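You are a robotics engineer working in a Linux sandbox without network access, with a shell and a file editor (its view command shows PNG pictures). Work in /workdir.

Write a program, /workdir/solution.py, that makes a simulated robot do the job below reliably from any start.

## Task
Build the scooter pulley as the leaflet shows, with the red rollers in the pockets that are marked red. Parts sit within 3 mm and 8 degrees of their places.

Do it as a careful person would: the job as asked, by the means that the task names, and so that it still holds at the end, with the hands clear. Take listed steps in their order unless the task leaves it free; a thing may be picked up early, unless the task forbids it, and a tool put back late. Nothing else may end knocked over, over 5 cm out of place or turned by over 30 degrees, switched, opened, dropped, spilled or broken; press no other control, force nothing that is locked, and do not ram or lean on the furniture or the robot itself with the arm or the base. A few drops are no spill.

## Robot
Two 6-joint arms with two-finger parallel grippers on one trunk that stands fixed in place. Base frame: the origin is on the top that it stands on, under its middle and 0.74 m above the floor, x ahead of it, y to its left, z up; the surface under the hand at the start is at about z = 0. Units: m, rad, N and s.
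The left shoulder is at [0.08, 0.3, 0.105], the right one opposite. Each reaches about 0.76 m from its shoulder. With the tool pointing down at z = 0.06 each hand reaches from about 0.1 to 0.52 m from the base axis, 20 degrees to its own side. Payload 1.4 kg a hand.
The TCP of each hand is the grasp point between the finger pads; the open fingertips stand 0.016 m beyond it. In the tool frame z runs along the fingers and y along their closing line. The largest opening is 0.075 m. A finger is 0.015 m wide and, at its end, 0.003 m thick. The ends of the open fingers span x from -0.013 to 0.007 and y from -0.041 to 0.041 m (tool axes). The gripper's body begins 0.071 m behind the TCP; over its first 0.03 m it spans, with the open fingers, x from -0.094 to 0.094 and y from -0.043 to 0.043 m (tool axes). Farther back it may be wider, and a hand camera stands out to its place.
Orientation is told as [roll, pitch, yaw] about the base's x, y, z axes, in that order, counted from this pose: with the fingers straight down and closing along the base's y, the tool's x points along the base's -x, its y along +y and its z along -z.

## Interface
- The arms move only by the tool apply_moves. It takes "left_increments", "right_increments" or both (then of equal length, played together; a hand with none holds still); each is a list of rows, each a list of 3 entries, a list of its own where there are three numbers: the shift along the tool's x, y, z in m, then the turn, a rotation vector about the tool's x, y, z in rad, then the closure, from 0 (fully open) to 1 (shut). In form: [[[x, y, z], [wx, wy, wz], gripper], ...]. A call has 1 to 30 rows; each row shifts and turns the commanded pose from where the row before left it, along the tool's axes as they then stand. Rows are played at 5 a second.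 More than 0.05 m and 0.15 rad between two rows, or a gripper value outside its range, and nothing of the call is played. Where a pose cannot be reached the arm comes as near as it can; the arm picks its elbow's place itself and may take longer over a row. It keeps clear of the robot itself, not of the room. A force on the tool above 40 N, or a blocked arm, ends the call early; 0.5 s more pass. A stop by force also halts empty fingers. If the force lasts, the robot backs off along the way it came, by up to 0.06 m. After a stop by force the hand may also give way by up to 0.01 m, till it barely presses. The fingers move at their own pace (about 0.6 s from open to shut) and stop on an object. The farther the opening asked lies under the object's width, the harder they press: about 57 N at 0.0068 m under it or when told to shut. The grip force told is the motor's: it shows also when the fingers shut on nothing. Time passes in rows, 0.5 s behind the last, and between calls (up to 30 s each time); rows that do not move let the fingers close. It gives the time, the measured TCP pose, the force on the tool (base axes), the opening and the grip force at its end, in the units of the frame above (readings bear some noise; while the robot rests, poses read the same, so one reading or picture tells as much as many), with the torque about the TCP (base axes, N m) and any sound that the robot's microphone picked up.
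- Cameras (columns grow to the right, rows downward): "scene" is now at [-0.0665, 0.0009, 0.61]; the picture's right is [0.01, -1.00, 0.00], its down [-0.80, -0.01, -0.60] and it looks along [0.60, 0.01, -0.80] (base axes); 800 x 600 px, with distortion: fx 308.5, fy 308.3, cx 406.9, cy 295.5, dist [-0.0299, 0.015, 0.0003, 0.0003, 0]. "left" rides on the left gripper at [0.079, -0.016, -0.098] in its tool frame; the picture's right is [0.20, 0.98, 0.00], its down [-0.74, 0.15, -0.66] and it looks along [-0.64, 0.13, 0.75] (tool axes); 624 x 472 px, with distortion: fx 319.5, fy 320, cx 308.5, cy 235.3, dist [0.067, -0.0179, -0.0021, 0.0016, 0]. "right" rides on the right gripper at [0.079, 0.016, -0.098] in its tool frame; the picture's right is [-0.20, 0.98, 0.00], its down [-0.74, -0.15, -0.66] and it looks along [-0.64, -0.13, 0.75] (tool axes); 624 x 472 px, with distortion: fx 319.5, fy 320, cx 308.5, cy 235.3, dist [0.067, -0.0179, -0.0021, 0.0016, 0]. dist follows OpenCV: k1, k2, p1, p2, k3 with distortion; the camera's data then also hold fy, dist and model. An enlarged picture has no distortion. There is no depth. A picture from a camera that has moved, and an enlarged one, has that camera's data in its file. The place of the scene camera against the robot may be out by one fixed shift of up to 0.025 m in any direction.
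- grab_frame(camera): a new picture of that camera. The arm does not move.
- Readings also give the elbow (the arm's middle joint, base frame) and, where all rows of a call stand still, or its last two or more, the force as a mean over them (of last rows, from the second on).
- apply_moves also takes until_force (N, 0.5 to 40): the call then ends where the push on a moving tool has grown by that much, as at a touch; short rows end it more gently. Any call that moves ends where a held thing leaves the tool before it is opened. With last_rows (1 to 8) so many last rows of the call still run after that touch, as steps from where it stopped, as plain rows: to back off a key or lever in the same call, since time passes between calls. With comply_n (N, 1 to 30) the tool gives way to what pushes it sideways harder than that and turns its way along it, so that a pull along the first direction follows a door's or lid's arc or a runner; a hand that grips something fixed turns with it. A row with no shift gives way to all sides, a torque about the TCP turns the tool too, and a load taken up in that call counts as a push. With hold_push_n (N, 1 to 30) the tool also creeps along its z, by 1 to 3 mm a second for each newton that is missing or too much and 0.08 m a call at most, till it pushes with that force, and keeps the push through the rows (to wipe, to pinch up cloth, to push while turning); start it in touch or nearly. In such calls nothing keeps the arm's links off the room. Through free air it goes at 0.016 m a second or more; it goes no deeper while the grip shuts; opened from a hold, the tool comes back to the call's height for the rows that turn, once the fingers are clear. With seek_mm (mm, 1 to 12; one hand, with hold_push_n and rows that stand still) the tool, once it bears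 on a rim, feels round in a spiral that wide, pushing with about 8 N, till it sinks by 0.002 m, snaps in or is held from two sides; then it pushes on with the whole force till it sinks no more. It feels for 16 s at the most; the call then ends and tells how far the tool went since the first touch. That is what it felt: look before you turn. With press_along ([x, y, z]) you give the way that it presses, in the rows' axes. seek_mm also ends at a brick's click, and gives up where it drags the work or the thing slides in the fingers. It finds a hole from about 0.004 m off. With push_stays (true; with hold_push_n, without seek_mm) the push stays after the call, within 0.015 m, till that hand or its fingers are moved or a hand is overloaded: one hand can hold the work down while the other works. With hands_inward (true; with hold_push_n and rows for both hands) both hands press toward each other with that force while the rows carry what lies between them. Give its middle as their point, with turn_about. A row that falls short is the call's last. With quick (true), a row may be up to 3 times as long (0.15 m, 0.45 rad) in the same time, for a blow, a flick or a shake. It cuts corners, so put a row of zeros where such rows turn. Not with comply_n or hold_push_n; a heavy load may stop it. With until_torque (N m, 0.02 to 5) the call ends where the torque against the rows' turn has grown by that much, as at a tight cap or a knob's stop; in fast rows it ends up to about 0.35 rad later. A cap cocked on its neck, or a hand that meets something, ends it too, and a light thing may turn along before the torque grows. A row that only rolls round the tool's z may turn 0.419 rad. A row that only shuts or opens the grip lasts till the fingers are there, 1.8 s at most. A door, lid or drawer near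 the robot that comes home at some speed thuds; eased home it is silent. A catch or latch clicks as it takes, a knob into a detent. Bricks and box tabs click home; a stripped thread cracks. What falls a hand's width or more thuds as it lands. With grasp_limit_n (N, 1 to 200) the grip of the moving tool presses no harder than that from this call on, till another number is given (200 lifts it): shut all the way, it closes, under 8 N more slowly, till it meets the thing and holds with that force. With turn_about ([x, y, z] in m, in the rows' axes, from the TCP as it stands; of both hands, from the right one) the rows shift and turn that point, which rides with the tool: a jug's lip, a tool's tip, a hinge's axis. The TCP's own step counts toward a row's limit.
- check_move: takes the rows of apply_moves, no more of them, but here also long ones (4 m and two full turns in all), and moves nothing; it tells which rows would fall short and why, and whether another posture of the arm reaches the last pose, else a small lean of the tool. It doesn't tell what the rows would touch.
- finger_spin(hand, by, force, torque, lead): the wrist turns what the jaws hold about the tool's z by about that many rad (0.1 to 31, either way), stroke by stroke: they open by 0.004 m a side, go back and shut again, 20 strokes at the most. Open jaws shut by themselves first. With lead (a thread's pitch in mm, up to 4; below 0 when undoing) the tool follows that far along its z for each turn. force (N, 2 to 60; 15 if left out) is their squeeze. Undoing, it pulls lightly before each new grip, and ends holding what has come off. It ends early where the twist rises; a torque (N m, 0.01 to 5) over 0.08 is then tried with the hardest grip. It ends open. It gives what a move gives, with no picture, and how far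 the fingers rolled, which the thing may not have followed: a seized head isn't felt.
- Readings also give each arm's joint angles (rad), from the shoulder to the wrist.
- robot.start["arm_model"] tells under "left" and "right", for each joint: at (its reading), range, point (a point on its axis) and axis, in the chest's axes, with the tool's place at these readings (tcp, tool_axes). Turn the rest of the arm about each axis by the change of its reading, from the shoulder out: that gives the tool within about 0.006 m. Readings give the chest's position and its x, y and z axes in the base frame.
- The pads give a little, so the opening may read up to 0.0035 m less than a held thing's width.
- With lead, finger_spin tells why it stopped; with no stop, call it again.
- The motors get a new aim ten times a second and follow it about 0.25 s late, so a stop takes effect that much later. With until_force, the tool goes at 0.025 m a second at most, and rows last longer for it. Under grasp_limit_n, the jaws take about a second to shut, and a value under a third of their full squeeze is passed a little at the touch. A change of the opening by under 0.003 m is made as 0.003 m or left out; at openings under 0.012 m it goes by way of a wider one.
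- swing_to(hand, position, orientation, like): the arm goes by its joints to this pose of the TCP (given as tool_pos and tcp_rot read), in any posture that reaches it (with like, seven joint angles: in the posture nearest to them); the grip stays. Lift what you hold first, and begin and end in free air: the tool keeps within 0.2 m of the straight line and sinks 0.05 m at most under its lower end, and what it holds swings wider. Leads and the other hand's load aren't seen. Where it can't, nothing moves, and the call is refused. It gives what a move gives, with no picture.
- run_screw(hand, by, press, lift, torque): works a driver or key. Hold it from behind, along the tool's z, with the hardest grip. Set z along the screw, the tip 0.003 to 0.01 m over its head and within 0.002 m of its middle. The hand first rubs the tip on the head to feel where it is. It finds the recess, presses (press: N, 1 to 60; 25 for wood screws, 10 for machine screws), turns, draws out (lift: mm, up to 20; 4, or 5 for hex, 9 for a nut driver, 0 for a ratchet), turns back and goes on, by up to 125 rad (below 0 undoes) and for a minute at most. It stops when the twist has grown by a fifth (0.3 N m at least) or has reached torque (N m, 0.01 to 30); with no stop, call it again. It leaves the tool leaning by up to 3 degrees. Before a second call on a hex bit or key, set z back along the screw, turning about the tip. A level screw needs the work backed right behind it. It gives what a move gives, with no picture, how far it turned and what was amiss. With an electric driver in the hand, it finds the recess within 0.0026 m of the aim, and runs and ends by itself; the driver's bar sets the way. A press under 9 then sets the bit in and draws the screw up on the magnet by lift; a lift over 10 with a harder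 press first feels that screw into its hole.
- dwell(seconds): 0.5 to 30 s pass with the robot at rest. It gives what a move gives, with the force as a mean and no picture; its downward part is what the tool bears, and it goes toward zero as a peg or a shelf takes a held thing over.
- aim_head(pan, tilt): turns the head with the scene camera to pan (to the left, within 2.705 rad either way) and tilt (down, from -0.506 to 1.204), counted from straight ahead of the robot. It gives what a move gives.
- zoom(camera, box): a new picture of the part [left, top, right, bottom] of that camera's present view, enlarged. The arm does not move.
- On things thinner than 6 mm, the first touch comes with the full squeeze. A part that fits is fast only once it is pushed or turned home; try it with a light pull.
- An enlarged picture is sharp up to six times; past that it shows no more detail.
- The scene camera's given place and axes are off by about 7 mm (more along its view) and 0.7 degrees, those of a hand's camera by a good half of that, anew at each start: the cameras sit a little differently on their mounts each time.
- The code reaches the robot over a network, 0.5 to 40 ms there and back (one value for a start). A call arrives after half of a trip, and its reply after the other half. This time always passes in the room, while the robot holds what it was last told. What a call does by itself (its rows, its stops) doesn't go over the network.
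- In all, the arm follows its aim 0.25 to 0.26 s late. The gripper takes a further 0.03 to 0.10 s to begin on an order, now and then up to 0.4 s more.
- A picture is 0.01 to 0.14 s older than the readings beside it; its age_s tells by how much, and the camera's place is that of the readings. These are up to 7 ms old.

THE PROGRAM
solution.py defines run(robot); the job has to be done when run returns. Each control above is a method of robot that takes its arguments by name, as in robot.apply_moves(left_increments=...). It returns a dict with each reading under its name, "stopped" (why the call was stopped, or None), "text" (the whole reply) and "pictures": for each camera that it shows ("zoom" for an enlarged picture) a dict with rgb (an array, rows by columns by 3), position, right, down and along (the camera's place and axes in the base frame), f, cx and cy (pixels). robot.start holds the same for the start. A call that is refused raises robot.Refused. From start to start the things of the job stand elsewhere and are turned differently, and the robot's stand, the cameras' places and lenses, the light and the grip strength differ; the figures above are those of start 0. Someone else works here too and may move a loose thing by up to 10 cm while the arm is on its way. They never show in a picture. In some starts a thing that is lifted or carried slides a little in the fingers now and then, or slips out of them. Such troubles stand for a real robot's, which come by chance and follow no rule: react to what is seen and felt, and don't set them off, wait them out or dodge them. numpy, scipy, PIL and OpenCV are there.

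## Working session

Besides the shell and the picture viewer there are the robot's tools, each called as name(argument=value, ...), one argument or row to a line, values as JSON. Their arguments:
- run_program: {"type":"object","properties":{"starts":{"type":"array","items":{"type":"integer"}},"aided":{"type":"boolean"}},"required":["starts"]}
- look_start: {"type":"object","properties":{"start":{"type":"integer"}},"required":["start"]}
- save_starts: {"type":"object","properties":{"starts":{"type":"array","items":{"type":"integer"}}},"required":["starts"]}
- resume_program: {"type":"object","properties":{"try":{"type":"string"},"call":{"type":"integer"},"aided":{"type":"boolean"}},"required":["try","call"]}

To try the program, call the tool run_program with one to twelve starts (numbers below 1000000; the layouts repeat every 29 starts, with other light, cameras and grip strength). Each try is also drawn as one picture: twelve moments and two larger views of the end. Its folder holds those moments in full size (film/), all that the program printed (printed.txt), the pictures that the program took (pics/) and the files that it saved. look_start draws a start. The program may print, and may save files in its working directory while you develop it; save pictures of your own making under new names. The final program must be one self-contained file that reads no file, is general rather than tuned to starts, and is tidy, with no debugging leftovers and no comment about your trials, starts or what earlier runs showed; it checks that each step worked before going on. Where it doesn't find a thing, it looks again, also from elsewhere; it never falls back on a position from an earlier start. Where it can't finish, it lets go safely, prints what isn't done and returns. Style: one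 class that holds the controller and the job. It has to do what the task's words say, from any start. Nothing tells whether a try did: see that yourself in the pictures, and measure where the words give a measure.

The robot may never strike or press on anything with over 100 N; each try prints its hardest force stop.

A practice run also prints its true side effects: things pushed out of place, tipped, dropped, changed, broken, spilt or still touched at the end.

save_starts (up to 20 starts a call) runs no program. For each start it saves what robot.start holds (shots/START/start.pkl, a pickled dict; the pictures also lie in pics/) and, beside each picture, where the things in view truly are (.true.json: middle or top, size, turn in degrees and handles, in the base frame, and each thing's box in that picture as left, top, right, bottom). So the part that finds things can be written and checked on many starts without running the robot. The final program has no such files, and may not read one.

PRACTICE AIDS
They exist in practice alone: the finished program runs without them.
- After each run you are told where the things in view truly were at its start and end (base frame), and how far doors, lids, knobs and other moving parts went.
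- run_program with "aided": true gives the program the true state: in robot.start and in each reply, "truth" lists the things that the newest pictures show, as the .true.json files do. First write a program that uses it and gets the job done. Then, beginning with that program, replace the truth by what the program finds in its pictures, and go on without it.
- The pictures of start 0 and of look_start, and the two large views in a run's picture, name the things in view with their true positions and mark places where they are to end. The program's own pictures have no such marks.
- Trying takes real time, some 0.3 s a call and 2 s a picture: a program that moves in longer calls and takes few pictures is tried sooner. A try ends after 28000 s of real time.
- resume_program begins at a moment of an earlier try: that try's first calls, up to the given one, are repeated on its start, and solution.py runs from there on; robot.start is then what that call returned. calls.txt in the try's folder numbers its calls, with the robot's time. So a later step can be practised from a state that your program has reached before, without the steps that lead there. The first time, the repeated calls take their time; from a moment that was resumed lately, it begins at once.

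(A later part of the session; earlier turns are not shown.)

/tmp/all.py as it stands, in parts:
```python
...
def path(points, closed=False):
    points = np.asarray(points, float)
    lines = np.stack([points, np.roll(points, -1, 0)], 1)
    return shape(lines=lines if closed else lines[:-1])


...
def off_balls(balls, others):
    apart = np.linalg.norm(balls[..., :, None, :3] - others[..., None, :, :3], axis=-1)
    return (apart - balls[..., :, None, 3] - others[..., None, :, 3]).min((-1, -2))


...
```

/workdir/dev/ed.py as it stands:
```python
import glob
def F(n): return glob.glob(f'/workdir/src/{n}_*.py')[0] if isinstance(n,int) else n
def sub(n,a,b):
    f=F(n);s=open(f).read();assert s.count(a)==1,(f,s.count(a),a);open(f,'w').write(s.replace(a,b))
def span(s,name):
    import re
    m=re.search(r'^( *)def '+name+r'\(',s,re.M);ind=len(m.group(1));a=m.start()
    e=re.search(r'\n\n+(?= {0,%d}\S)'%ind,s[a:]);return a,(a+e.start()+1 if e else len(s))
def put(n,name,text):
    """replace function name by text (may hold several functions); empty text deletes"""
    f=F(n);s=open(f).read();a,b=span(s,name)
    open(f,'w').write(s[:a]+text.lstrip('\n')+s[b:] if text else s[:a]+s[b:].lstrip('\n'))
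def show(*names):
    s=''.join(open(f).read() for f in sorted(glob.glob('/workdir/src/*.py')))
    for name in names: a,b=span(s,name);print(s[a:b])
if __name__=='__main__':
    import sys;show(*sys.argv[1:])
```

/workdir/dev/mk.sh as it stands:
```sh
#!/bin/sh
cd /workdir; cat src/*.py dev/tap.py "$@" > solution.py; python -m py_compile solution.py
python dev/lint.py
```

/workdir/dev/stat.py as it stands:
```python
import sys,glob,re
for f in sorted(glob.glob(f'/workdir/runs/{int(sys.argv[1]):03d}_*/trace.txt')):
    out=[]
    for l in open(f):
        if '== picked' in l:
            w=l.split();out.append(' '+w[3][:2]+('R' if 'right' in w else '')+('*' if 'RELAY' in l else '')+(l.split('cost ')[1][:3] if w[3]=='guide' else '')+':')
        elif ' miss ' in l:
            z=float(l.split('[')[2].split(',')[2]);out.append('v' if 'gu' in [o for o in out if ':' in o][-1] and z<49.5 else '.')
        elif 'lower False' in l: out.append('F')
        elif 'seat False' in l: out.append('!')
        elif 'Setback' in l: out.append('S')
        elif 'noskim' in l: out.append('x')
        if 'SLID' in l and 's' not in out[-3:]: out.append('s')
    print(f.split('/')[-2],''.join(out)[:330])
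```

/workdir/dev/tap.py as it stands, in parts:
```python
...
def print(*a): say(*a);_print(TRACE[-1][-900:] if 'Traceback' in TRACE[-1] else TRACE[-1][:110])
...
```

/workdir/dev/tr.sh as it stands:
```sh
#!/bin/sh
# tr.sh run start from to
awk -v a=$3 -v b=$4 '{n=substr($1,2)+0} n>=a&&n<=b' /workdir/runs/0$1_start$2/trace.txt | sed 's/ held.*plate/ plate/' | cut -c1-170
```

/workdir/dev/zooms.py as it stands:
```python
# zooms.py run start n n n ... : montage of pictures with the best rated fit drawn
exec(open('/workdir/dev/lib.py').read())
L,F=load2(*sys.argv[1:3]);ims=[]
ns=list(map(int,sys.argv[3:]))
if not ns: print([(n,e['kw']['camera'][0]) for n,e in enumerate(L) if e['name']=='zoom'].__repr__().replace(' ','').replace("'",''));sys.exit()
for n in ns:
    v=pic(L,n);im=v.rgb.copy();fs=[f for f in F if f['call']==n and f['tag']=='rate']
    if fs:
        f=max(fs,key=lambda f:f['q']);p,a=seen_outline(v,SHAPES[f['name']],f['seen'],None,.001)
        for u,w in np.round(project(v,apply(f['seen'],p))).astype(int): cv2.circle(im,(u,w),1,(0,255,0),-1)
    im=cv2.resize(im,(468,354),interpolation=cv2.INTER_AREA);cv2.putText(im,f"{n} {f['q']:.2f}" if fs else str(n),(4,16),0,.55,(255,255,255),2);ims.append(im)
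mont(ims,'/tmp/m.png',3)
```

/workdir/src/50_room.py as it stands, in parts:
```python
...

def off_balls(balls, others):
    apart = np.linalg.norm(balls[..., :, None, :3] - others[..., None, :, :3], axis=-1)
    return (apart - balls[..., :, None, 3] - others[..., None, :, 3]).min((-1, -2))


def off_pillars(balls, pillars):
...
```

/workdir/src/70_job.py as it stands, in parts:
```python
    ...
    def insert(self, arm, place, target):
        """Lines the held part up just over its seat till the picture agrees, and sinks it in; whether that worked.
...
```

```bash
cd /workdir && cat dev/sim.py | head -80; cat src/30_vision.py | sed -n 1,208p
```

```text
# kinematic stand-in: tests planning only.  sim.py <mode> <repeats> [starts]
exec(open('/workdir/dev/lib.py').read())
import time
class Fake:
    class Refused(Exception): pass
    def __init__(s,st): s.start=st;s.s=dict(st);s.C={h:told_pose(st,h) for h in SIDE};s.s['text']='';s.s['stopped']=None;s.b=None;s.worst=1
    def put(s,h,T):
        q,room=inverse(h,T)
        if room<-.02 or (q<LOWEST).any() or (q>HIGHEST).any(): s.s['text']='out of reach';s.C[h]=forward(h,told_angles(s.s,h));return False
        s.C[h]=T;s.s[h+'_joint angles']=as_told(q,h);return True
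    def apply_moves(s,**kw):
        (k,rows),=kw.items();h=k.split('_')[0];s.s=dict(s.s,text='');arm=s.b.arms[h=='right'];Q=[]
        for a,w,c in rows:
            assert np.linalg.norm(a)<.05 and np.linalg.norm(w)<.15,(a,w)
            if not s.put(h,nudge(s.C[h],np.r_[a,w])): break
            Q.append(told_angles(s.s,h))
        s.s[h+'_finger_gap']=s.b.w-.001 if c==1 else .075*(1-c)
        if Q:
            c=s.b.clearance(arm,np.array(Q),s.s[h+'_finger_gap'],s.b.part);s.worst=min(s.worst,c.min())
            if c.min()<-.003: import traceback;s.b.log.append(f"HIT{c.min()*1e3:.0f}@{c.argmin()}/{len(c)}{h[0]}:"+'>'.join(f.name for f in traceback.extract_stack()[-6:-2]))
        return s.s
    def swing_to(s,hand,position,orientation,like): s.put(hand,pose(Rotation.from_euler('xyz',orientation).as_matrix()@TOOL[:3,:3],position));return s.s
class Sim(PulleyBuilder):
    part=None;w=0
    def setup(b,things,rng,mode):
        g=lambda n:[pose(rz(np.radians(t['yaw'])),t['centre']) for t in things if n in t['name']]
        b.board=levelled(g('board')[0],BOARD_TOP)@pose(rz(0));b.sheave=b.board@pose(None,[0,-.02,0]);b.leaflet=levelled((g('leaflet')+[b.board@pose(None,[0,.255,0])])[0],0)
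        b.sheave=b.sheave@pose(rz(np.radians(SY)))
        b.open_seats=seats_of((0,2,4));B=b.board
        b.lying=[Record(kind=k,T=B@pose(ry(np.pi/2),[s*x,-.085,.009])) for k,s in((RED,1),(YELLOW,-1)) for x in(.125,.18,.235)]
        b.lying+=[Record(kind=PLATE,T=B@pose(rz(np.radians(SY+30)),[-.235,.035,.007]))]+[Record(kind=BOSS,T=levelled(T,.029)) for T in g('boss')]+[Record(kind=SHOE,T=levelled(T,.0225)) for T in g('shoe')]
        for k in KINDS:
            while b.missing(k)>0: b.lying.append(Record(kind=k,T=B@pose(None,[rng.uniform(0,.3),.08,k.rests[0].height])))
        for p in b.lying:
            if mode and (p.kind is not PLATE or mode==1):
                for _ in range(100):
                    way=p.kind.rests[0] if mode==1 else rng.choice(p.kind.rests);a=rng.uniform(0,7)
                    T=pose(rz(rng.uniform(0,7))@way.R,np.r_[p.T[:2,3]+rng.uniform(.03,.1)*np.array([np.cos(a),np.sin(a)]),BOARD_TOP+way.height*(p.kind is not PLATE)]);P=b.pillars(p)
                    if on_board(B,T[:3,3],-p.kind.size) and (np.linalg.norm(P[:,:2]-T[:2,3],axis=1)-P[:,3]).min()>p.kind.size+.01: p.T=T;break
        for a in b.arms: a.lag=np.full(6,1e-4)
        b.log=[]
    def find_sheave(b): return True
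    def survey(b): b.park_both()
    def sight(b,*a): pass
    def look_in_hand(b,*a): pass
    def see_load(b,*a): pass
    def hand_look(b,*a): pass
    def see_sheave(b,*a):
        arm=b.working;p=apply(inv(b.tool(arm)@arm.eye)@b.sheave,arc(.052,.023,count=24));b.log.append(f'vis{inside(arm.view,project(arm.view,p)).mean():.2f}')
    def review(b,*a): pass
    def overview(b): pass
    def inspect(b,arm,place,unsure=False): return place.home
    def calibrate(b,arm):
        b.set_gap(arm,.075);n=0
        for q in b.stations(arm,apply(b.sheave,.02*UP),0)[:1]: b.travel(arm,q);n+=1
        arm.calibrated=True;b.log.append(f'cal{n}')
    def let_go(b,arm):
        b.part=b.lying[-1] if b.lying else None;super().let_go(arm)
    def release_pose(b,arm):
        T=super().release_pose(arm);b.log.append('NOSPOT' if T is arm.held.source else f'({T[0,3]:.2f},{T[1,3]:.2f})');return T
    def draw_board(b): b.w=.017;b.part=None;super().draw_board()
    def follow_board(b,pull):
        b.log.append(f'DRAW{b.working.name[0]}{(pull*1e3).round()}');b.board=shifted(b.board,.85*pull);b.sheave=shifted(b.sheave,.85*pull)
        for p in b.lying: p.T=shifted(p.T,.85*pull)
        b.park_both()
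    def skim(b,arm,*a):
        w=super().skim(arm,*a)
        b.log+=['X']*(w is None and b.log[-1]!='X');return w
    def pick(b,plan):
        b.part=plan.part;b.w=plan.width;b.log.append(f"{plan.part.kind.name[:2]}{'R' if plan.arm.name=='right' else ''}{ ['','*','#','>','_'][[FIT,RELAY,FREE,STRETCH,SCOOP].index(plan.manner)]}{plan.cost:.1f}"+f"s{np.degrees(np.arcsin(abs((plan.part.T@plan.grasp)[2,1]))):.0f}"*(plan.manner is STRETCH));super().pick(plan)
SY=float(os.environ.get('SY',0))
if __name__=='__main__':
  mode=int(sys.argv[1]);_p=print
  for s in map(int,sys.argv[3:] or range(20)):
    for rep in range(int(sys.argv[2])):
        st,things=shot(s);r=Fake(st);b=Sim(r);r.b=b;b.setup(things,np.random.default_rng(rep+100*s),mode);t=time.time()
        def print(*a):
            m=' '.join(map(str,a))[:60]
            if m not in b.log and 'built' not in m and 'Not done' not in m: b.log.append(m)
        b.build();_p(s,f'{time.time()-t:.0f}s clr{r.worst*1e3:.0f}',*b.log,flush=True)
# ---------------------------------------------------------------- pictures

def view_of(picture):
    """A picture with its lens, and the camera's pose as the robot tells it."""
    axes = np.column_stack([picture["right"], picture["down"], picture["along"]])
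    told = pose(Rotation.from_matrix(axes).as_matrix(), picture["position"])
    return Record(rgb=picture["rgb"], f=np.array([picture["f"], picture.get("fy", picture["f"])]),
                  centre=np.array([picture["cx"], picture["cy"]]) - PIXEL_MIDDLE,
                  dist=np.asarray(picture.get("dist", np.zeros(5)), float),
                  size=np.array(picture["rgb"].shape[1::-1]),
                  told=told, camera=told, screens=np.zeros((0, 3, 3)), slopes={}, changes=None)


def project(view, points):
    """Pixels of points that are given in the camera's axes."""
    points = np.asarray(points, float)
    x, y = np.moveaxis(points[..., :2] / np.maximum(points[..., 2:], 1e-3), -1, 0)
    k1, k2, p1, p2, _ = view.dist
    r2 = np.minimum(x * x + y * y, 3.0)
    radial = 1 + k1 * r2 + k2 * r2 * r2
    u = x * radial + 2 * p1 * x * y + p2 * (r2 + 2 * x * x)
    v = y * radial + 2 * p2 * x * y + p1 * (r2 + 2 * y * y)
    return np.stack([u, v], -1) * view.f + view.centre


def rays(view, pixels):
    """Directions, in the camera's axes, of the lines of sight through pixels."""
    flat = (np.reshape(pixels, (-1, 1, 2)) - view.centre) / view.f
    flat = cv2.undistortPoints(flat, np.eye(3), view.dist)[:, 0]
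    return np.c_[flat, np.ones(len(flat))]


def onto_level(view, camera, pixels, z):
    """Where the lines of sight through pixels meet the level z."""
    d = rays(view, pixels) @ camera[:3, :3].T
    return camera[:3, 3] + d * ((z - camera[2, 3]) / np.minimum(d[:, 2], -1e-3))[:, None]


def inside(view, pixels, margin=0.0):
    return np.all((pixels >= margin) & (pixels <= view.size - 1 - margin), -1)


def sample(image, pixels):
    pixels = np.asarray(pixels, np.float32)
    return cv2.remap(image, pixels[..., 0], pixels[..., 1], cv2.INTER_LINEAR, borderMode=cv2.BORDER_REPLICATE)


def slopes(view, blur):
    """How brightness and two hues change along the columns and the rows, in units of the grain."""
    if blur not in view.slopes:
        r, g, b = np.moveaxis(np.log(view.rgb.astype(np.float32) + 25), -1, 0)
        image = cv2.GaussianBlur(np.dstack([(r + 2 * g + b) / 4, 0.8 * (r - b), 0.8 * (r + b - 2 * g)]), (0, 0), blur)
        gx, gy = (cv2.Sobel(image, cv2.CV_32F, i, 1 - i) for i in (1, 0))
        grain = np.median(np.sqrt((gx[::3, ::3] ** 2 + gy[::3, ::3] ** 2).sum(-1))) + 0.02 / blur
        view.slopes[blur] = gx / grain, gy / grain
    return view.slopes[blur]


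def nearness(points, faces):
    """How many times farther each point is than the first face on its line of sight; all in the camera's axes."""
    a, b, c = faces[(faces[:, :, 2] > 0.005).any(1)].transpose(1, 0, 2)
    sides = np.stack([np.cross(b, c), np.cross(c, a), np.cross(a, b)])
    volume = np.einsum("ij,ij->i", a, sides[0])
    keep = np.abs(volume) > 1e-13
    w = (sides[:, keep] / volume[keep, None]).astype(np.float32) @ points.astype(np.float32).T
    return ((w.min(0) > 0) * w.sum(0)).max(0, initial=0)


def hidden(points, faces, slack=0.0006):
    """Which points lie behind a face."""
    return nearness(points - slack * unit(points), faces) > 1


def silhouette(profile, eye):
    """The lines along which a round body turns away from the eye."""
    far, side = max(np.hypot(eye[0], eye[1]), 1e-6), np.arctan2(eye[1], eye[0])
    (r, z), (dr, dz) = profile[:-1].T, np.diff(profile, axis=0).T
    half = np.arccos(np.clip((dz * r + dr * (eye[2] - z)) / (np.maximum(dz, 1e-9) * far), -1, 1))
    lines = []
    for a in (side + half, side - half):
        for k in range(len(half)):
            if 0 < half[k] < np.pi:
                lines.append([[[q * np.cos(a[k]), q * np.sin(a[k]), h] for q, h in profile[k:k + 2]]])
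            if k and half[k] != half[k - 1]:
                lines.append(path(arc(r[k], z[k], a[k - 1], a[k], 24)).lines)
    return lines


def outline(s, eye, step):
    """Points and directions along the lines of a shape, as seen from eye; in the shape's axes."""
    lines = np.concatenate([s.lines] + [line for profile in s.barrels for line in silhouette(profile, eye)])
    along = lines[:, 1] - lines[:, 0]
    length = np.linalg.norm(along, axis=1)
    ends = np.cumsum(length)
    at = np.arange(step / 2, ends[-1], step)
    i = np.searchsorted(ends, at)
    return lines[i, 1] - along[i] * ((ends[i] - at) / length[i])[:, None], along[i] / length[i, None]


def seen_outline(view, s, T, screens, step):
    """The part of the outline that shows when the shape stands at T in the camera's axes."""
    points, along = outline(s, inv(T)[:3, 3], step)
    there = apply(T, points)
    keep = inside(view, project(view, there), 4) & (there[:, 2] > 0.02)
    keep &= np.linalg.norm(np.cross(unit(there), along @ T[:3, :3].T), axis=1) > 0.25
    keep[keep] = ~hidden(there[keep], apply(T, s.faces))
    if screens is not None:
        keep[keep] = ~hidden(there[keep], screens)
    return points[keep], along[keep]


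def pixels_and_normals(view, T, points, along):
    pixels = project(view, apply(T, points))
    tangent = unit(project(view, apply(T, points + 1e-4 * along)) - pixels)
    return pixels, np.c_[tangent[:, 1], -tangent[:, 0]]


def edge_strength(view, blur, pixels, normals):
    """How much the picture looks like an edge across the normals, in units of the grain."""
    gx, gy = (sample(g, pixels) for g in slopes(view, blur))
    nx, ny = normals[..., :1, None], normals[..., 1:, None]
    across = np.linalg.norm(gx * nx + gy * ny, axis=-1)
    lengthwise = np.linalg.norm(gx * ny - gy * nx, axis=-1)
    return np.maximum(across - lengthwise, 0)


def edge_peaks(view, blur, pixels, normals, reach):
    """Offsets of the edges along each normal, and their weights."""
    offsets = np.linspace(-reach, reach, 41)
    e = edge_strength(view, blur, pixels[:, None] + offsets[None, :, None] * normals[:, None], normals)
    left, mid, right = e[:, :-2], e[:, 1:-1], e[:, 2:]
    peak = (mid >= left) & (mid > right)
    bend = np.where(peak, 2 * mid - left - right, 1)
    at = offsets[1:-1] + np.where(peak, (right - left) / (2 * bend), 0) * (offsets[1] - offsets[0])
    return at, peak * mid ** 2 / (mid ** 2 + 4) * np.sqrt(np.minimum(mid, 25) / 4)


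def fit_pose(view, s, T, prior, screens=None, spreads=(0.0012, 0.0007, 0.0004, 0.00025), step=0.0008):
    """Moves a shape from T (camera's axes) till its lines lie on the picture's edges.

    prior is the information matrix of a nudge from T. The result holds the pose, the
    length of the outline that shows and the share of it that found an edge.
    """
    start = T
    scale = view.f[0] / T[2, 3]
    for spread in spreads:
        sigma = max(spread * scale, 0.7)
        blur = 1.0 if sigma < 2.2 else 1.6 if sigma < 5 else 3.0
        points, along = seen_outline(view, s, T, screens, step)
        if len(points) < 12:
            return Record(T=start, length=0.0, share=0.0)
        pixels, normals = pixels_and_normals(view, T, points, along)
        at, weight = edge_peaks(view, blur, pixels, normals, 3.5 * sigma)
        J = np.stack([((project(view, apply(nudge(T, d), points)) - pixels) * normals).sum(1) / 1e-5
                      for d in 1e-5 * np.eye(6)], 1)
        off, d = between(start, T), np.zeros(6)
        for _ in range(8):
            gap = at - (J @ d)[:, None]
            w = weight * np.exp(-0.5 * (gap / sigma) ** 2)
            total = w.sum(1)
            trust = total / (total + 0.25)
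            pull = (w * gap).sum(1) / (total + 1e-9)
            info = (J.T * trust) @ J / (EDGE_NOISE * sigma) ** 2
            d += np.linalg.solve(info + prior, J.T @ (trust * pull) / (EDGE_NOISE * sigma) ** 2 - prior @ (off + d))
        T = nudge(T, d)
    return Record(T=T, length=len(points) * step, share=float(trust.mean()))


def loose(shift, turn):
    """Information matrix for spreads of a shift (m) and a turn (rad); each one number or three."""
    return np.diag(1 / np.r_[np.broadcast_to(shift, 3), np.broadcast_to(turn, 3)] ** 2)


def edge_maps(view, blur):
    """For twelve directions of the normal, how edge-like each pixel is, from 0 to 1."""
    if ("maps", blur) not in view.slopes:
        gx, gy = slopes(view, blur)
        xx, xy, yy = (gx * gx).sum(-1), (gx * gy).sum(-1), (gy * gy).sum(-1)
        turns = np.arange(12) * np.pi / 12
        across = [np.sqrt(np.abs(c * c * xx + 2 * c * s * xy + s * s * yy))
                  for c, s in zip(np.cos(turns).tolist(), np.sin(turns).tolist())]
        edges = [np.maximum(across[k] - across[k - 6], 0) for k in range(12)]
        view.slopes["maps", blur] = [np.pad((e / (e + 4))[1:-1, 1:-1], 1) for e in edges]
    return view.slopes["maps", blur]


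def edge_score(view, pitch, pixels, normals):
    """Mean edge-likeness of an outline (rows) in each of many placings (columns) that lie pitch pixels apart."""
    maps = edge_maps(view, 1.0 if pitch < 1.5 else 1.6 if pitch < 3 else 3.0)
    turn = np.round(np.arctan2(normals[:, 1], normals[:, 0]) / np.pi * 12).astype(int) % 12
    return sum(sample(maps[k], pixels[turn == k]).sum(0) for k in np.unique(turn)) / len(pixels)


def slide_search(view, s, T, reach, screens=None, step=0.001, grid=0.0005):
    """Slides the outline over the picture, up to reach (m) each way: the best pose and its score."""
    points, along = seen_outline(view, s, T, screens, step)
    if len(points) < 12:
        return T, 0.0
    scale = view.f[0] / T[2, 3]
    pixels, normals = pixels_and_normals(view, T, points, along)
    pitch = max(grid * scale, 1.0)
    line = np.arange(-reach * scale, reach * scale + pitch, pitch)
    shifts = np.stack(np.meshgrid(line, line), -1).reshape(-1, 2)
    score = edge_score(view, pitch, pixels[:, None] + shifts[None], normals)
    sight = unit(rays(view, project(view, T[:3, 3]) + shifts[np.argmax(score)])[0])
    return pose(T[:3, :3], sight * np.linalg.norm(T[:3, 3])), float(score.max())
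```

```bash
cd /workdir && sleep 200; cat /tmp/o1.txt; python -c "
import resource,numpy,cv2,scipy.optimize,scipy.ndimage,scipy.spatial,scipy.sparse.csgraph;print(resource.getrusage(0).ru_maxrss/1024)"; nproc; ps aux --sort=-rss | head -5 | cut -c1-200
```

```text
1 30s clr-4 cal1 boR0.5 reR0.6 reR0.6 X cal1 re0.6 X yeR1.6 yeR1.6 X vis1.00 HIT-4@0/2l:fetch>draw_board>draw_board>grip HIT-4@0/21l:draw_board>draw_board>haul>move DRAWl[-28.  29.  -0.] Setback: the yellow roller is out of reach Stopped: the yellow roller is out of reach
1 24s clr-4 cal1 boR0.5 reR0.5 reR0.5 X cal1 re0.6 X yeR2.8 yeR*7.9 (0.41,-0.08) X yeR0.6 X ye>6.0s19 (0.41,-0.03) X ye0.6 vis1.00 HIT-4@0/2l:fetch>draw_board>draw_board>grip HIT-4@0/21l:draw_board>draw_board>haul>move DRAWl[-28.  29.  -0.] Setback: the ramp plate is out of reach Stopped: the ramp plate is out of reach
3 15s clr-16 HIT-16@1/30r:park_both>park>travel>move cal1 bo0.2 re0.5 re0.1 re0.1 ye0.5 ye0.6 ye1.4 ra0.8 X gu0.5 gu0.7 gu*4.7 (0.46,0.10) gu0.7
3 13s clr-16 HIT-16@1/30r:park_both>park>travel>move cal1 bo0.2 re0.5 re0.4 re0.5 ye0.5 ye0.5 ye0.8 X ra0.2 gu0.4 gu0.7 gu0.8
maxrss 415
409 build>assemble>advance>build_in>set_down>release_pose>pose_costs>clearance>off_balls
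343 build>assemble>advance>fetch>plan>plans>far_plans>pick_costs>pose_costs>clearance>off_balls
335 build>assemble>advance>fetch>pick>approach>plan>plans>far_plans>pick_costs>pose_costs>clearance>off_balls
245 build>assemble>advance>fetch>plan>plans>direct_plans>place_costs>pose_costs>clearance>off_balls
245 build>assemble>advance>fetch>pick>approach>plan>plans>direct_plans>place_costs>pose_costs>clearance>off_balls
241 build>assemble>advance>fetch>pick>approach>travel>way_between>clearance>off_balls
239 build>park_both>park>travel>way_between>clearance>off_balls
236 build>assemble>advance>fetch>engage>travel>way_between>clearance>off_balls
91.04296875
2
USER       PID %CPU %MEM    VSZ   RSS TTY      STAT START   TIME COMMAND
root         1  0.4  0.3  67396 14920 ?        S<Ll Jan03   3:25 /process_api --firecracker-init --addr 0.0.0.0:2024 --max-ws-buffer-size 32768 --block-local-connections --log-vsock-port 5002 --contro
agent    12591  0.0  0.1   7112  4204 ?        R    09:41   0:00 ps aux --sort=-rss
agent      745  0.0  0.0   6120  3628 ?        Ss   Jan03   0:01 bash /dev/fd/3
```

```bash
cd /workdir && python - <<'E'
import sys;sys.path.insert(0,'dev');from ed import *
sub(30,'''"""For twelve directions of the normal, how edge-like each pixel is, from 0 to 1."""''','''"""For twelve directions of the normal, how edge-like each pixel is, from 0 to 255."""''')
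sub(30,'''[np.pad((e / (e + 4))[1:-1, 1:-1], 1) for e in edges]''','''[np.pad(cv2.convertScaleAbs(255 * e / (e + 4))[1:-1, 1:-1], 1) for e in edges]''')
sub(30,'''        edges = [np.maximum(across[k] - across[k - 6], 0) for k in range(12)]''','''        edges = (np.maximum(across[k] - across[k - 6], 0) for k in range(12))''')
sub(30,''' for k in np.unique(turn)) / len(pixels)''',''' for k in np.unique(turn)) / (255 * len(pixels))''')
put(50,'off_balls','''def off_balls(balls, others):
    a, b = balls[..., :3], np.swapaxes(others[..., :3], -1, -2)
    apart = np.sqrt(np.abs((a * a).sum(-1, keepdims=True) + (b * b).sum(-2, keepdims=True) - 2 * a @ b))
    return ((apart - others[..., None, :, 3]).min(-1) - balls[..., 3]).min(-1)
''')
E
python dev/ed.py off_balls; sh dev/mk.sh; timeout 300 python /tmp/r2.py 33 58 | head -4; timeout 300 python /tmp/r1.py 1 1 1 | cut -c1-200; python dev/stat.py 33; grep -H bias runs/033_*/trace.txt
```

```text
def off_balls(balls, others):
    a, b = balls[..., :3], np.swapaxes(others[..., :3], -1, -2)
    apart = np.sqrt(np.abs((a * a).sum(-1, keepdims=True) + (b * b).sum(-2, keepdims=True) - 2 * a @ b))
    return ((apart - others[..., None, :, 3]).min(-1) - balls[..., 3]).min(-1)

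diverged (41, 'swing_to', 'apply_moves')
maxrss 321
321 build>survey>gather>identify>spot>best_fit>fit_in_room>fit_pose
321 build>survey>gather>identify>spot>best_fit>fit_in_room>fit_pose>edge_peaks>edge_strength
1 20s clr-4 cal1 boR0.5 reR0.6 reR0.6 X cal1 re0.6 X yeR1.6 yeR1.6 X vis1.00 HIT-4@0/2l:fetch>draw_board>draw_board>grip HIT-4@0/21l:draw_board>draw_board>haul>move DRAWl[-28.  29.  -0.] Setback: the 
maxrss 158
033_start30  boR:S boR:SS boR:S boR:.... reR:... reR:x.... re:x.... yeR*: yeR:.... yeR*:x yeR:xx...... yeR*:xx ye:... raR*:x raR:...... guR1.1:..vvvvvvF..v guR*4.8: guR0.7:..vv guR*6.4: guR1.3:x....F.v
033_start43  bo:... re:.... re:...S re:... ye:..... ye:.... ye:... ra:S ra:S ra:...s...s gu0.4:..vvvvvvv! guR*17.:xx gu0.5:..vvvvvvF..vvvvvvF.vvvvvvFS ra:..... gu0.3:...v gu0.7:...vv gu*4.4: gu0.5:...v
033_start45  boR:... reR:... reR:... reR:.... yeR:... yeR:... yeR:.... raR:.s...s.. guR0.5:..v guR1.3:...v guR*7.2: guR0.8:...v
033_start46  bo:... re:.... re:... re:....S ye:..s. ye:... ye:.... ra:S......... gu0.4:...v gu0.5:..vvvvvvF..vvvvvvF..vvvvvvFS ra:...... gu0.4:...vvv gu0.6:..vv
033_start47  bo:S bo:.... re:.... re:.... re:... ye:.... ye:...S ye:... ra:... gu0.4:..vv gu0.5:...v gu*5.3: gu0.7:..vv
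033_start48  bo:... re:... re:..s. re:... ye:... ye:... ye:... ra:...... gu0.0:..v gu0.4:..vvvv gu*5.0: gu0.7:..v
033_start49  bo:.... re:... re:.... re:.... ye:... ye:... ye:..s. ra:..... gu0.5:...v gu0.6:...v gu0.8:..vvv
033_start50 S bo:.... re:..... re:..... re:.... ye:.... ye:... ye:... ra:..... gu0.4:...v gu0.6:..vvv gu*4.8: gu0.7:..vvv
033_start52  bo:.... re:.... re:.... re:... ye:.... ye:.... ye:.... ra:.... gu0.4:..v gu0.6:..v gu*6.1: gu0.6:...vv
033_start58  bo:... re:... re:.... re:x.... ye:.... ye:... ye:... ra:..... gu0.5:..v gu0.5:..vv guR0.8:...vv
033_start59  boR:... reR:..... reR:xx... re:x.... yeR*: yeR:... yeR*:xx yeR:x..... yeR*:xx ye:.... raR*:x raR:.....S guR1.0:..vvvvvvvvF...vvvvvvvF..vvvvvvFS raR:.s...s guR0.5:..v gu1.8:...vvv guR*4.9: guR0.6:x..vvv
runs/033_start30/trace.txt:[314]   bias [-0.5,22.6,-35.5,23.1,0.9,-1.9]
runs/033_start46/trace.txt:[258]   bias [-0.4,-8.1,-7.4,7.2,22.8,-0.4]
runs/033_start46/trace.txt:[262]   bias [-0.6,-8.1,-7.3,6.1,26.5,-1.0]
runs/033_start46/trace.txt:[264]   bias [-0.5,-4.9,-10.0,8.6,26.9,-1.9]
runs/033_start46/trace.txt:[266]   bias [-0.6,-5.7,-8.7,7.4,28.1,-1.4]
runs/033_start46/trace.txt:[277]   bias [0.1,-6.0,-8.1,7.2,28.2,-1.6]
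runs/033_start50/trace.txt:[210]   bias [0.4,-5.0,-7.2,5.6,24.0,-3.3]
runs/033_start50/trace.txt:[215]   bias [1.2,-5.8,-6.7,5.4,24.3,-3.4]
runs/033_start52/trace.txt:[194]   bias [0.0,-6.3,-5.1,8.6,22.4,-0.6]
runs/033_start52/trace.txt:[198]   bias [-0.4,-9.4,-2.9,6.6,24.6,-1.8]
runs/033_start52/trace.txt:[200]   bias [-0.2,-7.8,-5.2,8.7,25.8,-0.3]
runs/033_start59/trace.txt:[402]   bias [1.1,8.0,-30.6,11.7,-0.8,0.5]
```

```bash
cd /workdir && sh dev/tr.sh 33 46 236 275 | cut -c1-140; python dev/zooms.py 33 46 251; for s in 43 46 59; do echo "--- $s"; n=$(grep "does not go" runs/033_start$s/trace.txt | head -1 | tr -d '[' | cut -d']' -f1); awk -v n=$n '{k=substr($1,2)+0} /picked/&&k<n{l=$0} END{print l}' runs/033_start$s/trace.txt; sh dev/tr.sh 33 $s $((n-62)) $n | cut -c1-125; done
```

```text
[240]   seat True [-2.8,-0.2,18.2,-0.3,0.0,-0.3] 0.72 [0.69 0.7  0.66 0.63] 
[245] sight ram0.72[80.4,-241.0,7.0]/1
[247] == picked ramp plate left  cost 0.87 gap 24.9 at [-12.2,-0.0,23.4] t 419.1
[251] Setback: the sheave is no longer where it was seen
[254]   miss [1.0,2.5,44.5,1.3,-1.2,1.1] q 0.45 0.73 held [5.4,-0.0,0.0,0.5,1.3,-0.3]  
[258]   bias [-0.4,-8.1,-7.4,7.2,22.8,-0.4]
[259]   miss [0.5,0.0,49.3,0.2,0.2,0.5] q 0.71 0.76 held [5.4,-0.0,-0.0,0.6,1.5,-0.7]  
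[262]   bias [-0.6,-8.1,-7.3,6.1,26.5,-1.0]
[263]   miss [0.1,0.5,30.5,0.2,-0.7,0.2] q 0.72 0.78 held [5.8,-0.2,-0.6,1.0,1.6,-0.5]  
[264]   bias [-0.5,-4.9,-10.0,8.6,26.9,-1.9]
[265]   miss [0.4,0.4,30.2,0.1,0.3,0.0] q 0.73 0.77 held [5.9,-0.2,-0.7,1.0,1.6,-0.4]  
[266]   bias [-0.6,-5.7,-8.7,7.4,28.1,-1.4]
[267]   miss [-0.5,0.3,29.2,-0.1,0.4,0.1] q 0.73 0.78 held [5.6,-0.1,-0.2,0.7,1.8,-0.7]  
[272]   miss [0.5,0.2,29.6,0.4,-0.2,-0.0] q 0.74 0.77 held [5.8,-0.2,-0.7,1.0,1.6,-0.5]  
[275]   miss [0.4,-0.6,29.2,0.1,0.3,-0.1] q 0.74 0.77 held [5.6,-0.1,-0.2,0.7,1.9,-0.7]  
--- 43
[363] == picked guide shoe left  cost 0.54 gap 15.1 at [-4.7,0.0,16.5] t 703.9
[405]   miss [0.3,0.6,53.1,0.2,-0.4,0.2] q 0.7 0.85 plate [0.2,1.9,29.1,-0.1,0.0,1.5] notch [1.5,-0.1,0.5]
[409]   miss [3.1,0.4,37.9,-0.5,0.5,-0.2] q 0.76 0.88 plate [0.0,1.9,29.2,-1.7,-1.4,1.5] notch [1.6,0.1,-0.8]
[413]   miss [3.0,-0.3,38.2,0.4,0.9,0.4] q 0.75 0.85 plate [0.0,1.9,29.2,-1.8,-1.0,1.3] notch [1.6,-0.1,-0.8]
[417]   miss [3.1,-0.3,37.9,-0.1,0.8,0.1] q 0.76 0.86 plate [0.1,1.9,29.3,-1.9,-1.3,1.5] notch [1.5,0.1,-0.9]
[421]   miss [3.2,0.5,37.8,-0.3,1.2,-0.1] q 0.76 0.88 plate [0.0,1.8,29.3,-1.7,-1.4,1.7] notch [1.5,0.3,-0.8]
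[425]   miss [3.0,-0.0,38.2,0.3,0.8,0.3] q 0.75 0.86 plate [-0.0,1.8,29.2,-1.7,-1.1,1.7] notch [1.5,0.3,-0.7]
[429]   miss [3.1,0.4,38.0,-0.3,0.9,0.2] q 0.75 0.87 plate [0.0,1.8,29.2,-1.7,-1.4,1.6] notch [1.5,0.2,-0.8]
[430]   lower False [1.0,1.0,44.5,-0.2,0.5,-0.1] [0.2, -0.1, 0.8]
[432]   miss [1.4,-0.6,52.7,-0.1,0.1,0.1] q 0.7 0.81 plate [0.2,1.8,29.0,0.0,0.0,1.8] notch [1.5,0.2,0.6]
[437]   miss [3.2,0.4,37.8,-0.3,0.5,-0.1] q 0.74 0.87 plate [0.0,1.8,29.2,-1.9,-1.4,1.8] notch [1.5,0.3,-1.0]
[441]   miss [3.1,0.4,38.1,0.2,1.0,0.2] q 0.75 0.87 plate [0.0,1.8,29.2,-1.8,-1.0,1.6] notch [1.5,0.2,-0.7]
[445]   miss [3.1,0.3,38.0,-0.0,1.0,0.3] q 0.76 0.86 plate [-0.0,1.8,29.2,-1.8,-1.1,1.7] notch [1.5,0.3,-0.8]
[449]   miss [3.1,0.3,38.0,0.2,0.6,0.4] q 0.75 0.85 plate [-0.1,1.8,29.2,-1.8,-1.1,1.8] notch [1.5,0.4,-0.8]
[453]   miss [3.1,0.4,37.8,-0.3,1.6,0.1] q 0.75 0.87 plate [-0.1,1.7,29.2,-1.8,-1.3,1.9] notch [1.5,0.6,-0.8]
[457]   miss [3.3,0.3,37.8,-0.3,0.9,-0.2] q 0.76 0.86 plate [-0.2,1.7,29.2,-1.6,-1.1,1.9] notch [1.5,0.6,-0.7]
[458]   lower False [1.9,0.4,44.7,-0.1,0.5,-0.3] [-0.3, 1.7, -0.5]
[466] Setback: the guide shoe does not go into its seat
--- 46
[317] == picked guide shoe left  cost 0.59 gap 15.1 at [-4.5,-0.0,15.4] t 555.2
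[355]   miss [1.0,-0.7,53.0,-0.1,0.0,-0.1] q 0.78 0.82 plate [0.9,-0.3,28.5,0.1,-0.2,0.9] notch [0.9,0.3,0.2]
[359]   miss [3.4,0.2,38.2,-0.7,0.3,-1.2] q 0.79 0.78 plate [1.5,-0.5,28.7,-0.0,1.7,-0.3] notch [1.4,-0.7,-1.1]
[363]   miss [3.5,-0.2,38.2,-0.4,0.9,-0.2] q 0.81 0.81 plate [1.4,-0.5,28.7,0.1,1.5,-0.3] notch [1.4,-0.7,-0.9]
[367]   miss [3.5,-0.4,38.2,-0.4,1.2,0.7] q 0.8 0.82 plate [1.3,-0.3,28.6,0.1,1.4,0.6] notch [1.3,0.1,-0.9]
[371]   miss [3.6,-0.3,38.2,-0.3,1.0,0.2] q 0.8 0.82 plate [1.4,-0.4,28.6,0.3,1.4,0.7] notch [1.4,0.2,-0.8]
[375]   miss [3.5,0.2,38.1,-0.5,0.9,0.0] q 0.8 0.81 plate [1.5,-0.3,28.6,0.2,1.5,0.7] notch [1.4,0.2,-0.9]
[379]   miss [3.5,-0.1,38.1,-0.4,1.4,0.0] q 0.81 0.79 plate [1.5,-0.3,28.6,0.1,1.4,0.8] notch [1.5,0.2,-0.9]
[380]   lower False [0.9,1.3,44.4,0.0,0.2,0.1] [0.9, -0.6, -0.3]
[382]   miss [1.0,-1.4,51.5,0.2,-0.4,0.0] q 0.78 0.79 plate [1.4,-0.5,28.5,0.2,-0.2,0.7] notch [1.4,0.1,0.2]
[384]   miss [-0.0,-0.3,53.0,-0.1,0.1,-0.2] q 0.78 0.81 plate [1.3,-0.4,28.5,0.1,-0.0,0.8] notch [1.3,0.1,0.0]
[389]   miss [3.5,0.2,38.3,-0.7,0.7,-0.5] q 0.79 0.81 plate [1.5,-0.4,28.6,-0.1,1.4,0.2] notch [1.5,-0.3,-0.9]
[393]   miss [3.5,-0.5,38.1,-0.1,0.8,0.1] q 0.8 0.84 plate [1.6,-0.4,28.7,0.1,1.7,0.5] notch [1.5,-0.0,-1.0]
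[397]   miss [3.5,-0.2,38.1,-0.2,1.4,0.4] q 0.81 0.79 plate [1.6,-0.4,28.6,0.2,1.5,0.8] notch [1.6,0.2,-1.0]
[401]   miss [3.5,0.2,38.0,-0.6,1.0,-0.2] q 0.8 0.78 plate [1.7,-0.4,28.6,0.0,1.6,0.6] notch [1.7,0.1,-1.0]
[405]   miss [3.4,0.0,38.0,-0.4,1.2,-0.3] q 0.8 0.81 plate [1.7,-0.4,28.6,0.2,1.5,0.5] notch [1.7,-0.0,-1.0]
[409]   miss [3.5,-0.5,38.0,-0.4,1.3,-0.2] q 0.8 0.83 plate [1.8,-0.4,28.6,0.2,1.7,0.7] notch [1.8,0.1,-1.0]
[410]   lower False [2.2,1.5,43.5,0.2,0.3,-0.0] [1.6, -0.6, -0.2]
[417] Setback: the guide shoe does not go into its seat
--- 59
[357] == picked guide shoe right  cost 1.05 gap 15.2 at [-5.0,-0.0,15.4] t 639.0
[414]   miss [3.2,0.5,37.6,-0.1,0.3,-0.1] q 0.8 0.83 plate [-0.2,1.9,28.6,-1.4,-1.1,0.7] notch [1.7,-0.3,-1.2]
[418]   miss [3.3,-0.1,37.7,-0.0,0.6,-0.3] q 0.78 0.78 plate [-0.2,1.9,28.6,-1.5,-1.2,0.7] notch [1.7,-0.3,-1.2]
[422]   miss [3.4,-0.2,38.6,0.1,0.8,-0.1] q 0.79 0.81 plate [-0.2,1.7,28.4,-0.0,-0.1,1.0] notch [1.6,-0.0,-0.2]
[424]   miss [3.3,-0.2,37.6,0.1,1.1,-0.2] q 0.78 0.78 plate [-0.2,1.9,28.7,-1.6,-1.0,0.9] notch [1.7,-0.1,-1.2]
[428]   miss [3.3,-0.1,37.8,0.6,1.0,0.1] q 0.78 0.79 plate [-0.2,1.9,28.6,-1.4,-0.8,1.0] notch [1.7,-0.0,-1.0]
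[432]   miss [3.2,-0.1,37.7,0.5,1.0,0.0] q 0.78 0.82 plate [-0.2,1.8,28.6,-1.5,-0.8,1.1] notch [1.7,0.0,-1.1]
[433]   lower False [-0.2,1.2,45.8,0.5,0.2,-0.0] [2.5, 0.6, 0.4]
[438]   miss [-0.1,-2.7,53.3,0.0,1.0,0.4] q 0.79 0.83 plate [-0.2,1.7,28.3,0.0,-0.1,1.1] notch [1.6,0.0,-0.2]
[442]   miss [2.2,-0.6,52.6,0.1,-0.3,-0.2] q 0.78 0.76 plate [-0.2,1.8,28.3,0.0,-0.0,1.1] notch [1.6,0.0,-0.2]
[446]   miss [2.6,0.5,37.8,0.2,0.2,-0.0] q 0.78 0.82 plate [-0.2,1.8,28.5,-1.3,-0.9,1.0] notch [1.7,-0.1,-1.1]
[450]   miss [3.2,0.5,37.4,0.0,1.0,-0.1] q 0.78 0.79 plate [-0.2,1.8,28.7,-1.9,-1.3,1.0] notch [1.6,-0.1,-1.4]
[454]   miss [3.1,0.4,37.5,-0.0,1.6,-0.1] q 0.79 0.82 plate [-0.2,1.8,28.6,-1.5,-1.1,0.9] notch [1.6,-0.1,-1.2]
[458]   miss [3.3,-0.2,37.8,0.2,1.3,-0.2] q 0.78 0.82 plate [-0.2,1.8,28.6,-1.6,-1.0,1.0] notch [1.7,0.0,-1.2]
[462]   miss [3.2,-0.2,37.5,0.2,1.4,0.2] q 0.78 0.81 plate [-0.3,1.9,28.7,-1.8,-1.3,1.1] notch [1.7,0.0,-1.3]
[466]   miss [3.2,-0.2,37.6,0.1,1.6,-0.0] q 0.78 0.79 plate [-0.2,1.8,28.6,-1.6,-1.2,1.1] notch [1.6,0.0,-1.3]
[467]   lower False [2.8,2.0,42.6,0.2,-0.1,-0.3] [-0.7, 0.5, -0.6]
[474] Setback: the guide shoe does not go into its seat
```

```bash
cd /workdir && sh dev/tr.sh 33 43 262 380 | cut -c1-150; echo; sh dev/tr.sh 33 46 277 345 | cut -c1-125; echo;  sh dev/tr.sh 33 59 334 385 | cut -c1-125
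```

```text
[263]   miss [-0.4,-1.1,28.5,-0.4,-0.1,-0.0] q 0.7 0.71 held [0.5,-0.2,5.6,-0.5,1.3,7.5] SLID 
[265]   miss [0.2,-0.3,28.4,-0.2,-0.4,-0.0] q 0.71 0.7 held [0.6,-0.1,5.5,-0.5,1.4,7.5] SLID 
[270]   seat True [0.2,-0.3,28.4,-0.2,-0.3,-0.2] 0.71 [0.68 0.68 0.68] 
[274] sight gui0.88[-60.6,56.0,5.8]/0
[276] == picked guide shoe left  cost 0.42 gap 15.1 at [-4.6,0.0,14.0] t 523.9
[279]   miss [1.6,-2.0,69.0,-0.3,0.2,-0.3] q 0.77 0.85 plate [0.3,-0.3,28.5,-0.0,-0.2,-0.0] notch [0.3,-0.4,0.2]
[284]   miss [-0.9,-0.6,54.9,0.3,0.3,0.0] q 0.76 0.84 plate [0.3,-0.3,28.4,-0.0,-0.2,-0.0] notch [0.3,-0.4,0.1]
[288]   miss [3.5,0.0,38.2,-0.4,0.3,-0.7] q 0.77 0.84 plate [0.4,-0.4,28.5,-0.2,1.0,-0.8] notch [0.4,-1.0,-0.7]
[290]   miss [3.5,0.0,37.6,-0.3,0.4,-0.4] q 0.77 0.83 plate [0.5,-0.4,28.5,0.1,1.5,-0.9] notch [0.5,-1.0,-1.0]
[294]   miss [3.3,-0.4,37.9,-0.1,0.5,1.8] q 0.77 0.85 plate [0.1,0.1,28.5,0.4,1.0,0.8] notch [0.1,0.7,-0.7]
[296]   miss [3.3,-0.4,37.7,-0.2,1.2,0.4] q 0.79 0.85 plate [0.0,0.1,28.6,0.2,1.1,1.0] notch [0.0,0.8,-0.7]
[300]   miss [3.4,-0.4,37.8,-0.5,0.6,0.7] q 0.78 0.86 plate [0.0,0.3,28.5,0.2,1.0,1.8] notch [-0.0,1.6,-0.7]
[302]   miss [3.3,-0.4,36.6,-0.3,0.7,0.5] q 0.78 0.85 plate [-0.1,0.2,28.1,-0.3,0.9,2.0] notch [-0.1,1.5,-1.0]
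[304]   miss [3.3,-0.4,35.7,-0.5,0.6,0.2] q 0.76 0.87 plate [0.0,0.1,28.4,-0.7,1.3,1.9] notch [-0.0,1.4,-1.0]
[304]   lower True [3.3,-0.4,35.7,-0.5,0.6,0.2] [1.7, -1.7, 8.0]
[309]   seat False [-11.4,1.1,38.0,-7.3,-89.5,-7.0] 0.71 [0.6  0.59 0.59 0.6  0.6  0.   0.09 0.08 0.09 0.12 0.12 0.29 0.42 0.23 0.18 0.28 0.16 0.22 0.
[342] sight gui0.54[25.5,15.7,38.6]/90
[344] == picked guide shoe right RELAY cost 17.73 gap 15.1 at [-0.7,0.0,14.9] t 654.0
[344]   noskim
[344]   noskim
[361] sight gui0.91[-182.2,243.3,9.5]/0
[363] == picked guide shoe left  cost 0.54 gap 15.1 at [-4.7,0.0,16.5] t 703.9
[367]   miss [1.2,0.8,64.6,0.3,0.2,-0.4] q 0.64 0.86 plate [0.2,3.2,29.1,-0.5,-0.0,-0.3] notch [2.7,-2.0,0.3]
[372]   miss [-1.2,-0.3,53.4,-0.1,-0.0,0.1] q 0.72 0.85 plate [0.2,3.1,29.0,-0.1,0.1,-0.6] notch [2.6,-2.1,0.5]
[376]   miss [3.1,-0.4,38.1,0.4,0.1,0.6] q 0.74 0.84 plate [0.1,3.0,29.2,-1.6,-0.9,0.1] notch [2.5,-1.5,-0.6]
[380]   miss [3.0,-0.3,38.3,0.5,0.3,1.6] q 0.76 0.85 plate [0.0,2.5,29.2,-1.8,-1.1,0.9] notch [2.1,-0.7,-0.8]

[277]   bias [0.1,-6.0,-8.1,7.2,28.2,-1.6]
[278]   miss [-0.8,0.0,29.0,-0.7,0.3,0.2] q 0.73 0.79 held [5.6,-0.2,-0.4,0.8,1.8,-0.7]  
[283]   miss [0.6,-0.3,29.7,0.5,-0.3,0.1] q 0.75 0.77 held [5.9,-0.2,-0.8,1.0,1.4,-0.4]  
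[288]   seat True [0.4,-0.3,29.1,-0.5,0.0,-0.1] 0.69 [0.77 0.78 0.78] 
[292] sight gui0.90[-186.7,251.3,5.7]/1
[294] == picked guide shoe left  cost 0.49 gap 15.1 at [-5.5,-0.0,16.1] t 513.4
[298]   miss [-0.5,0.4,72.2,0.5,-1.0,-0.5] q 0.71 0.75 plate [0.5,-0.4,29.2,-0.1,0.0,0.6] notch [-0.6,0.2,0.6]
[300]   miss [-2.4,-0.4,52.0,-0.1,0.0,0.3] q 0.77 0.8 plate [0.5,-0.4,28.9,-0.1,0.1,0.6] notch [-0.6,0.2,0.4]
[302]   miss [0.9,0.5,52.9,0.6,-0.2,0.2] q 0.73 0.77 plate [0.5,-0.2,28.9,-0.4,0.2,0.7] notch [-0.4,0.2,0.2]
[306]   miss [2.4,-0.5,35.0,-0.8,1.6,-0.3] q 0.78 0.79 plate [0.5,-0.4,29.3,-0.8,-1.1,0.4] notch [-0.6,0.0,-0.1]
[306]   lower True [2.4,-0.5,35.0,-0.8,1.6,-0.3] [0.6, -0.7, 1.2]
[311]   seat True [2.3,-0.4,35.8,1.4,-0.1,0.4] 0.75 [0.8  0.8  0.8  0.66 0.66 0.8  0.8  0.81 0.8 ] plate [1.1,-0.2,29.5,0.6,0
[315] sight gui0.88[-38.8,123.4,5.7]/0
[317] == picked guide shoe left  cost 0.59 gap 15.1 at [-4.5,-0.0,15.4] t 555.2
[320]   miss [2.7,0.2,69.1,0.3,0.6,0.5] q 0.77 0.83 plate [1.1,-0.1,28.5,0.2,-0.2,0.3] notch [1.1,0.1,0.2]
[323]   miss [0.5,-0.7,51.8,-0.0,0.2,0.1] q 0.78 0.81 plate [1.2,-0.2,28.5,0.2,-0.3,0.4] notch [1.2,0.1,0.2]
[327]   miss [3.3,0.1,37.9,-0.8,0.3,-1.4] q 0.8 0.8 plate [1.2,-0.4,28.9,-0.0,1.8,-0.9] notch [1.2,-1.1,-0.9]
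[331]   miss [3.5,-0.2,38.0,-0.0,0.9,-0.0] q 0.8 0.82 plate [1.1,-0.7,28.7,-0.1,1.6,-0.9] notch [1.1,-1.4,-0.9]
[335]   miss [3.5,-0.5,38.1,-0.4,0.9,0.9] q 0.8 0.85 plate [0.9,-0.5,28.7,0.4,1.3,0.1] notch [0.9,-0.5,-0.7]
[339]   miss [3.4,-0.5,37.8,-0.5,1.2,0.9] q 0.81 0.84 plate [0.8,-0.2,28.8,0.3,2.0,1.3] notch [0.8,0.7,-1.1]
[343]   miss [3.4,-0.5,37.8,-0.5,1.5,1.1] q 0.8 0.83 plate [1.0,0.0,28.6,0.3,1.5,2.4] notch [1.0,1.7,-1.0]

[334]   miss [-0.1,-0.6,30.6,-0.0,-0.2,0.3] q 0.74 0.76 held [0.5,0.1,-0.6,-0.1,-0.1,-0.5]  
[336]   miss [0.1,0.2,29.8,0.0,0.1,-0.1] q 0.75 0.75 held [0.5,0.1,-0.6,-0.0,-0.1,-0.5]  
[341]   seat True [0.2,1.2,28.4,0.0,-0.1,-0.2] 0.7 [0.76 0.76 0.76] 
[346] Setback: the guide shoe is no longer where it was seen
[351] survey gui0.89 gui0.83 gui0.79
[355] sight gui0.90[-112.2,15.4,5.9]/1
[357] == picked guide shoe right  cost 1.05 gap 15.2 at [-5.0,-0.0,15.4] t 639.0
[360]   miss [2.3,-2.0,64.1,-0.8,0.1,-0.1] q 0.79 0.83 plate [0.2,1.1,28.4,0.1,-0.0,-0.3] notch [0.9,-1.0,-0.1]
[365]   miss [-0.6,-0.3,51.0,0.2,-0.3,0.1] q 0.79 0.79 plate [0.2,1.1,28.3,0.1,-0.1,-0.2] notch [0.8,-0.9,-0.2]
[370]   miss [1.8,0.0,37.8,0.2,-0.2,-0.0] q 0.77 0.82 plate [0.1,1.4,28.6,-1.6,-1.0,-0.3] notch [1.2,-0.9,-1.2]
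[374]   miss [3.2,-0.2,38.0,0.2,1.2,-0.1] q 0.79 0.77 plate [0.1,1.4,28.5,-1.2,-0.9,-0.3] notch [1.1,-0.9,-1.0]
[378]   miss [3.2,-0.2,37.7,0.3,1.2,-0.0] q 0.79 0.8 plate [0.0,1.4,28.6,-1.4,-0.9,0.0] notch [1.2,-0.7,-1.0]
[382]   miss [3.2,-0.1,37.8,0.7,1.3,-0.2] q 0.79 0.82 plate [0.0,1.4,28.6,-1.2,-0.7,0.1] notch [1.2,-0.7,-0.9]
```

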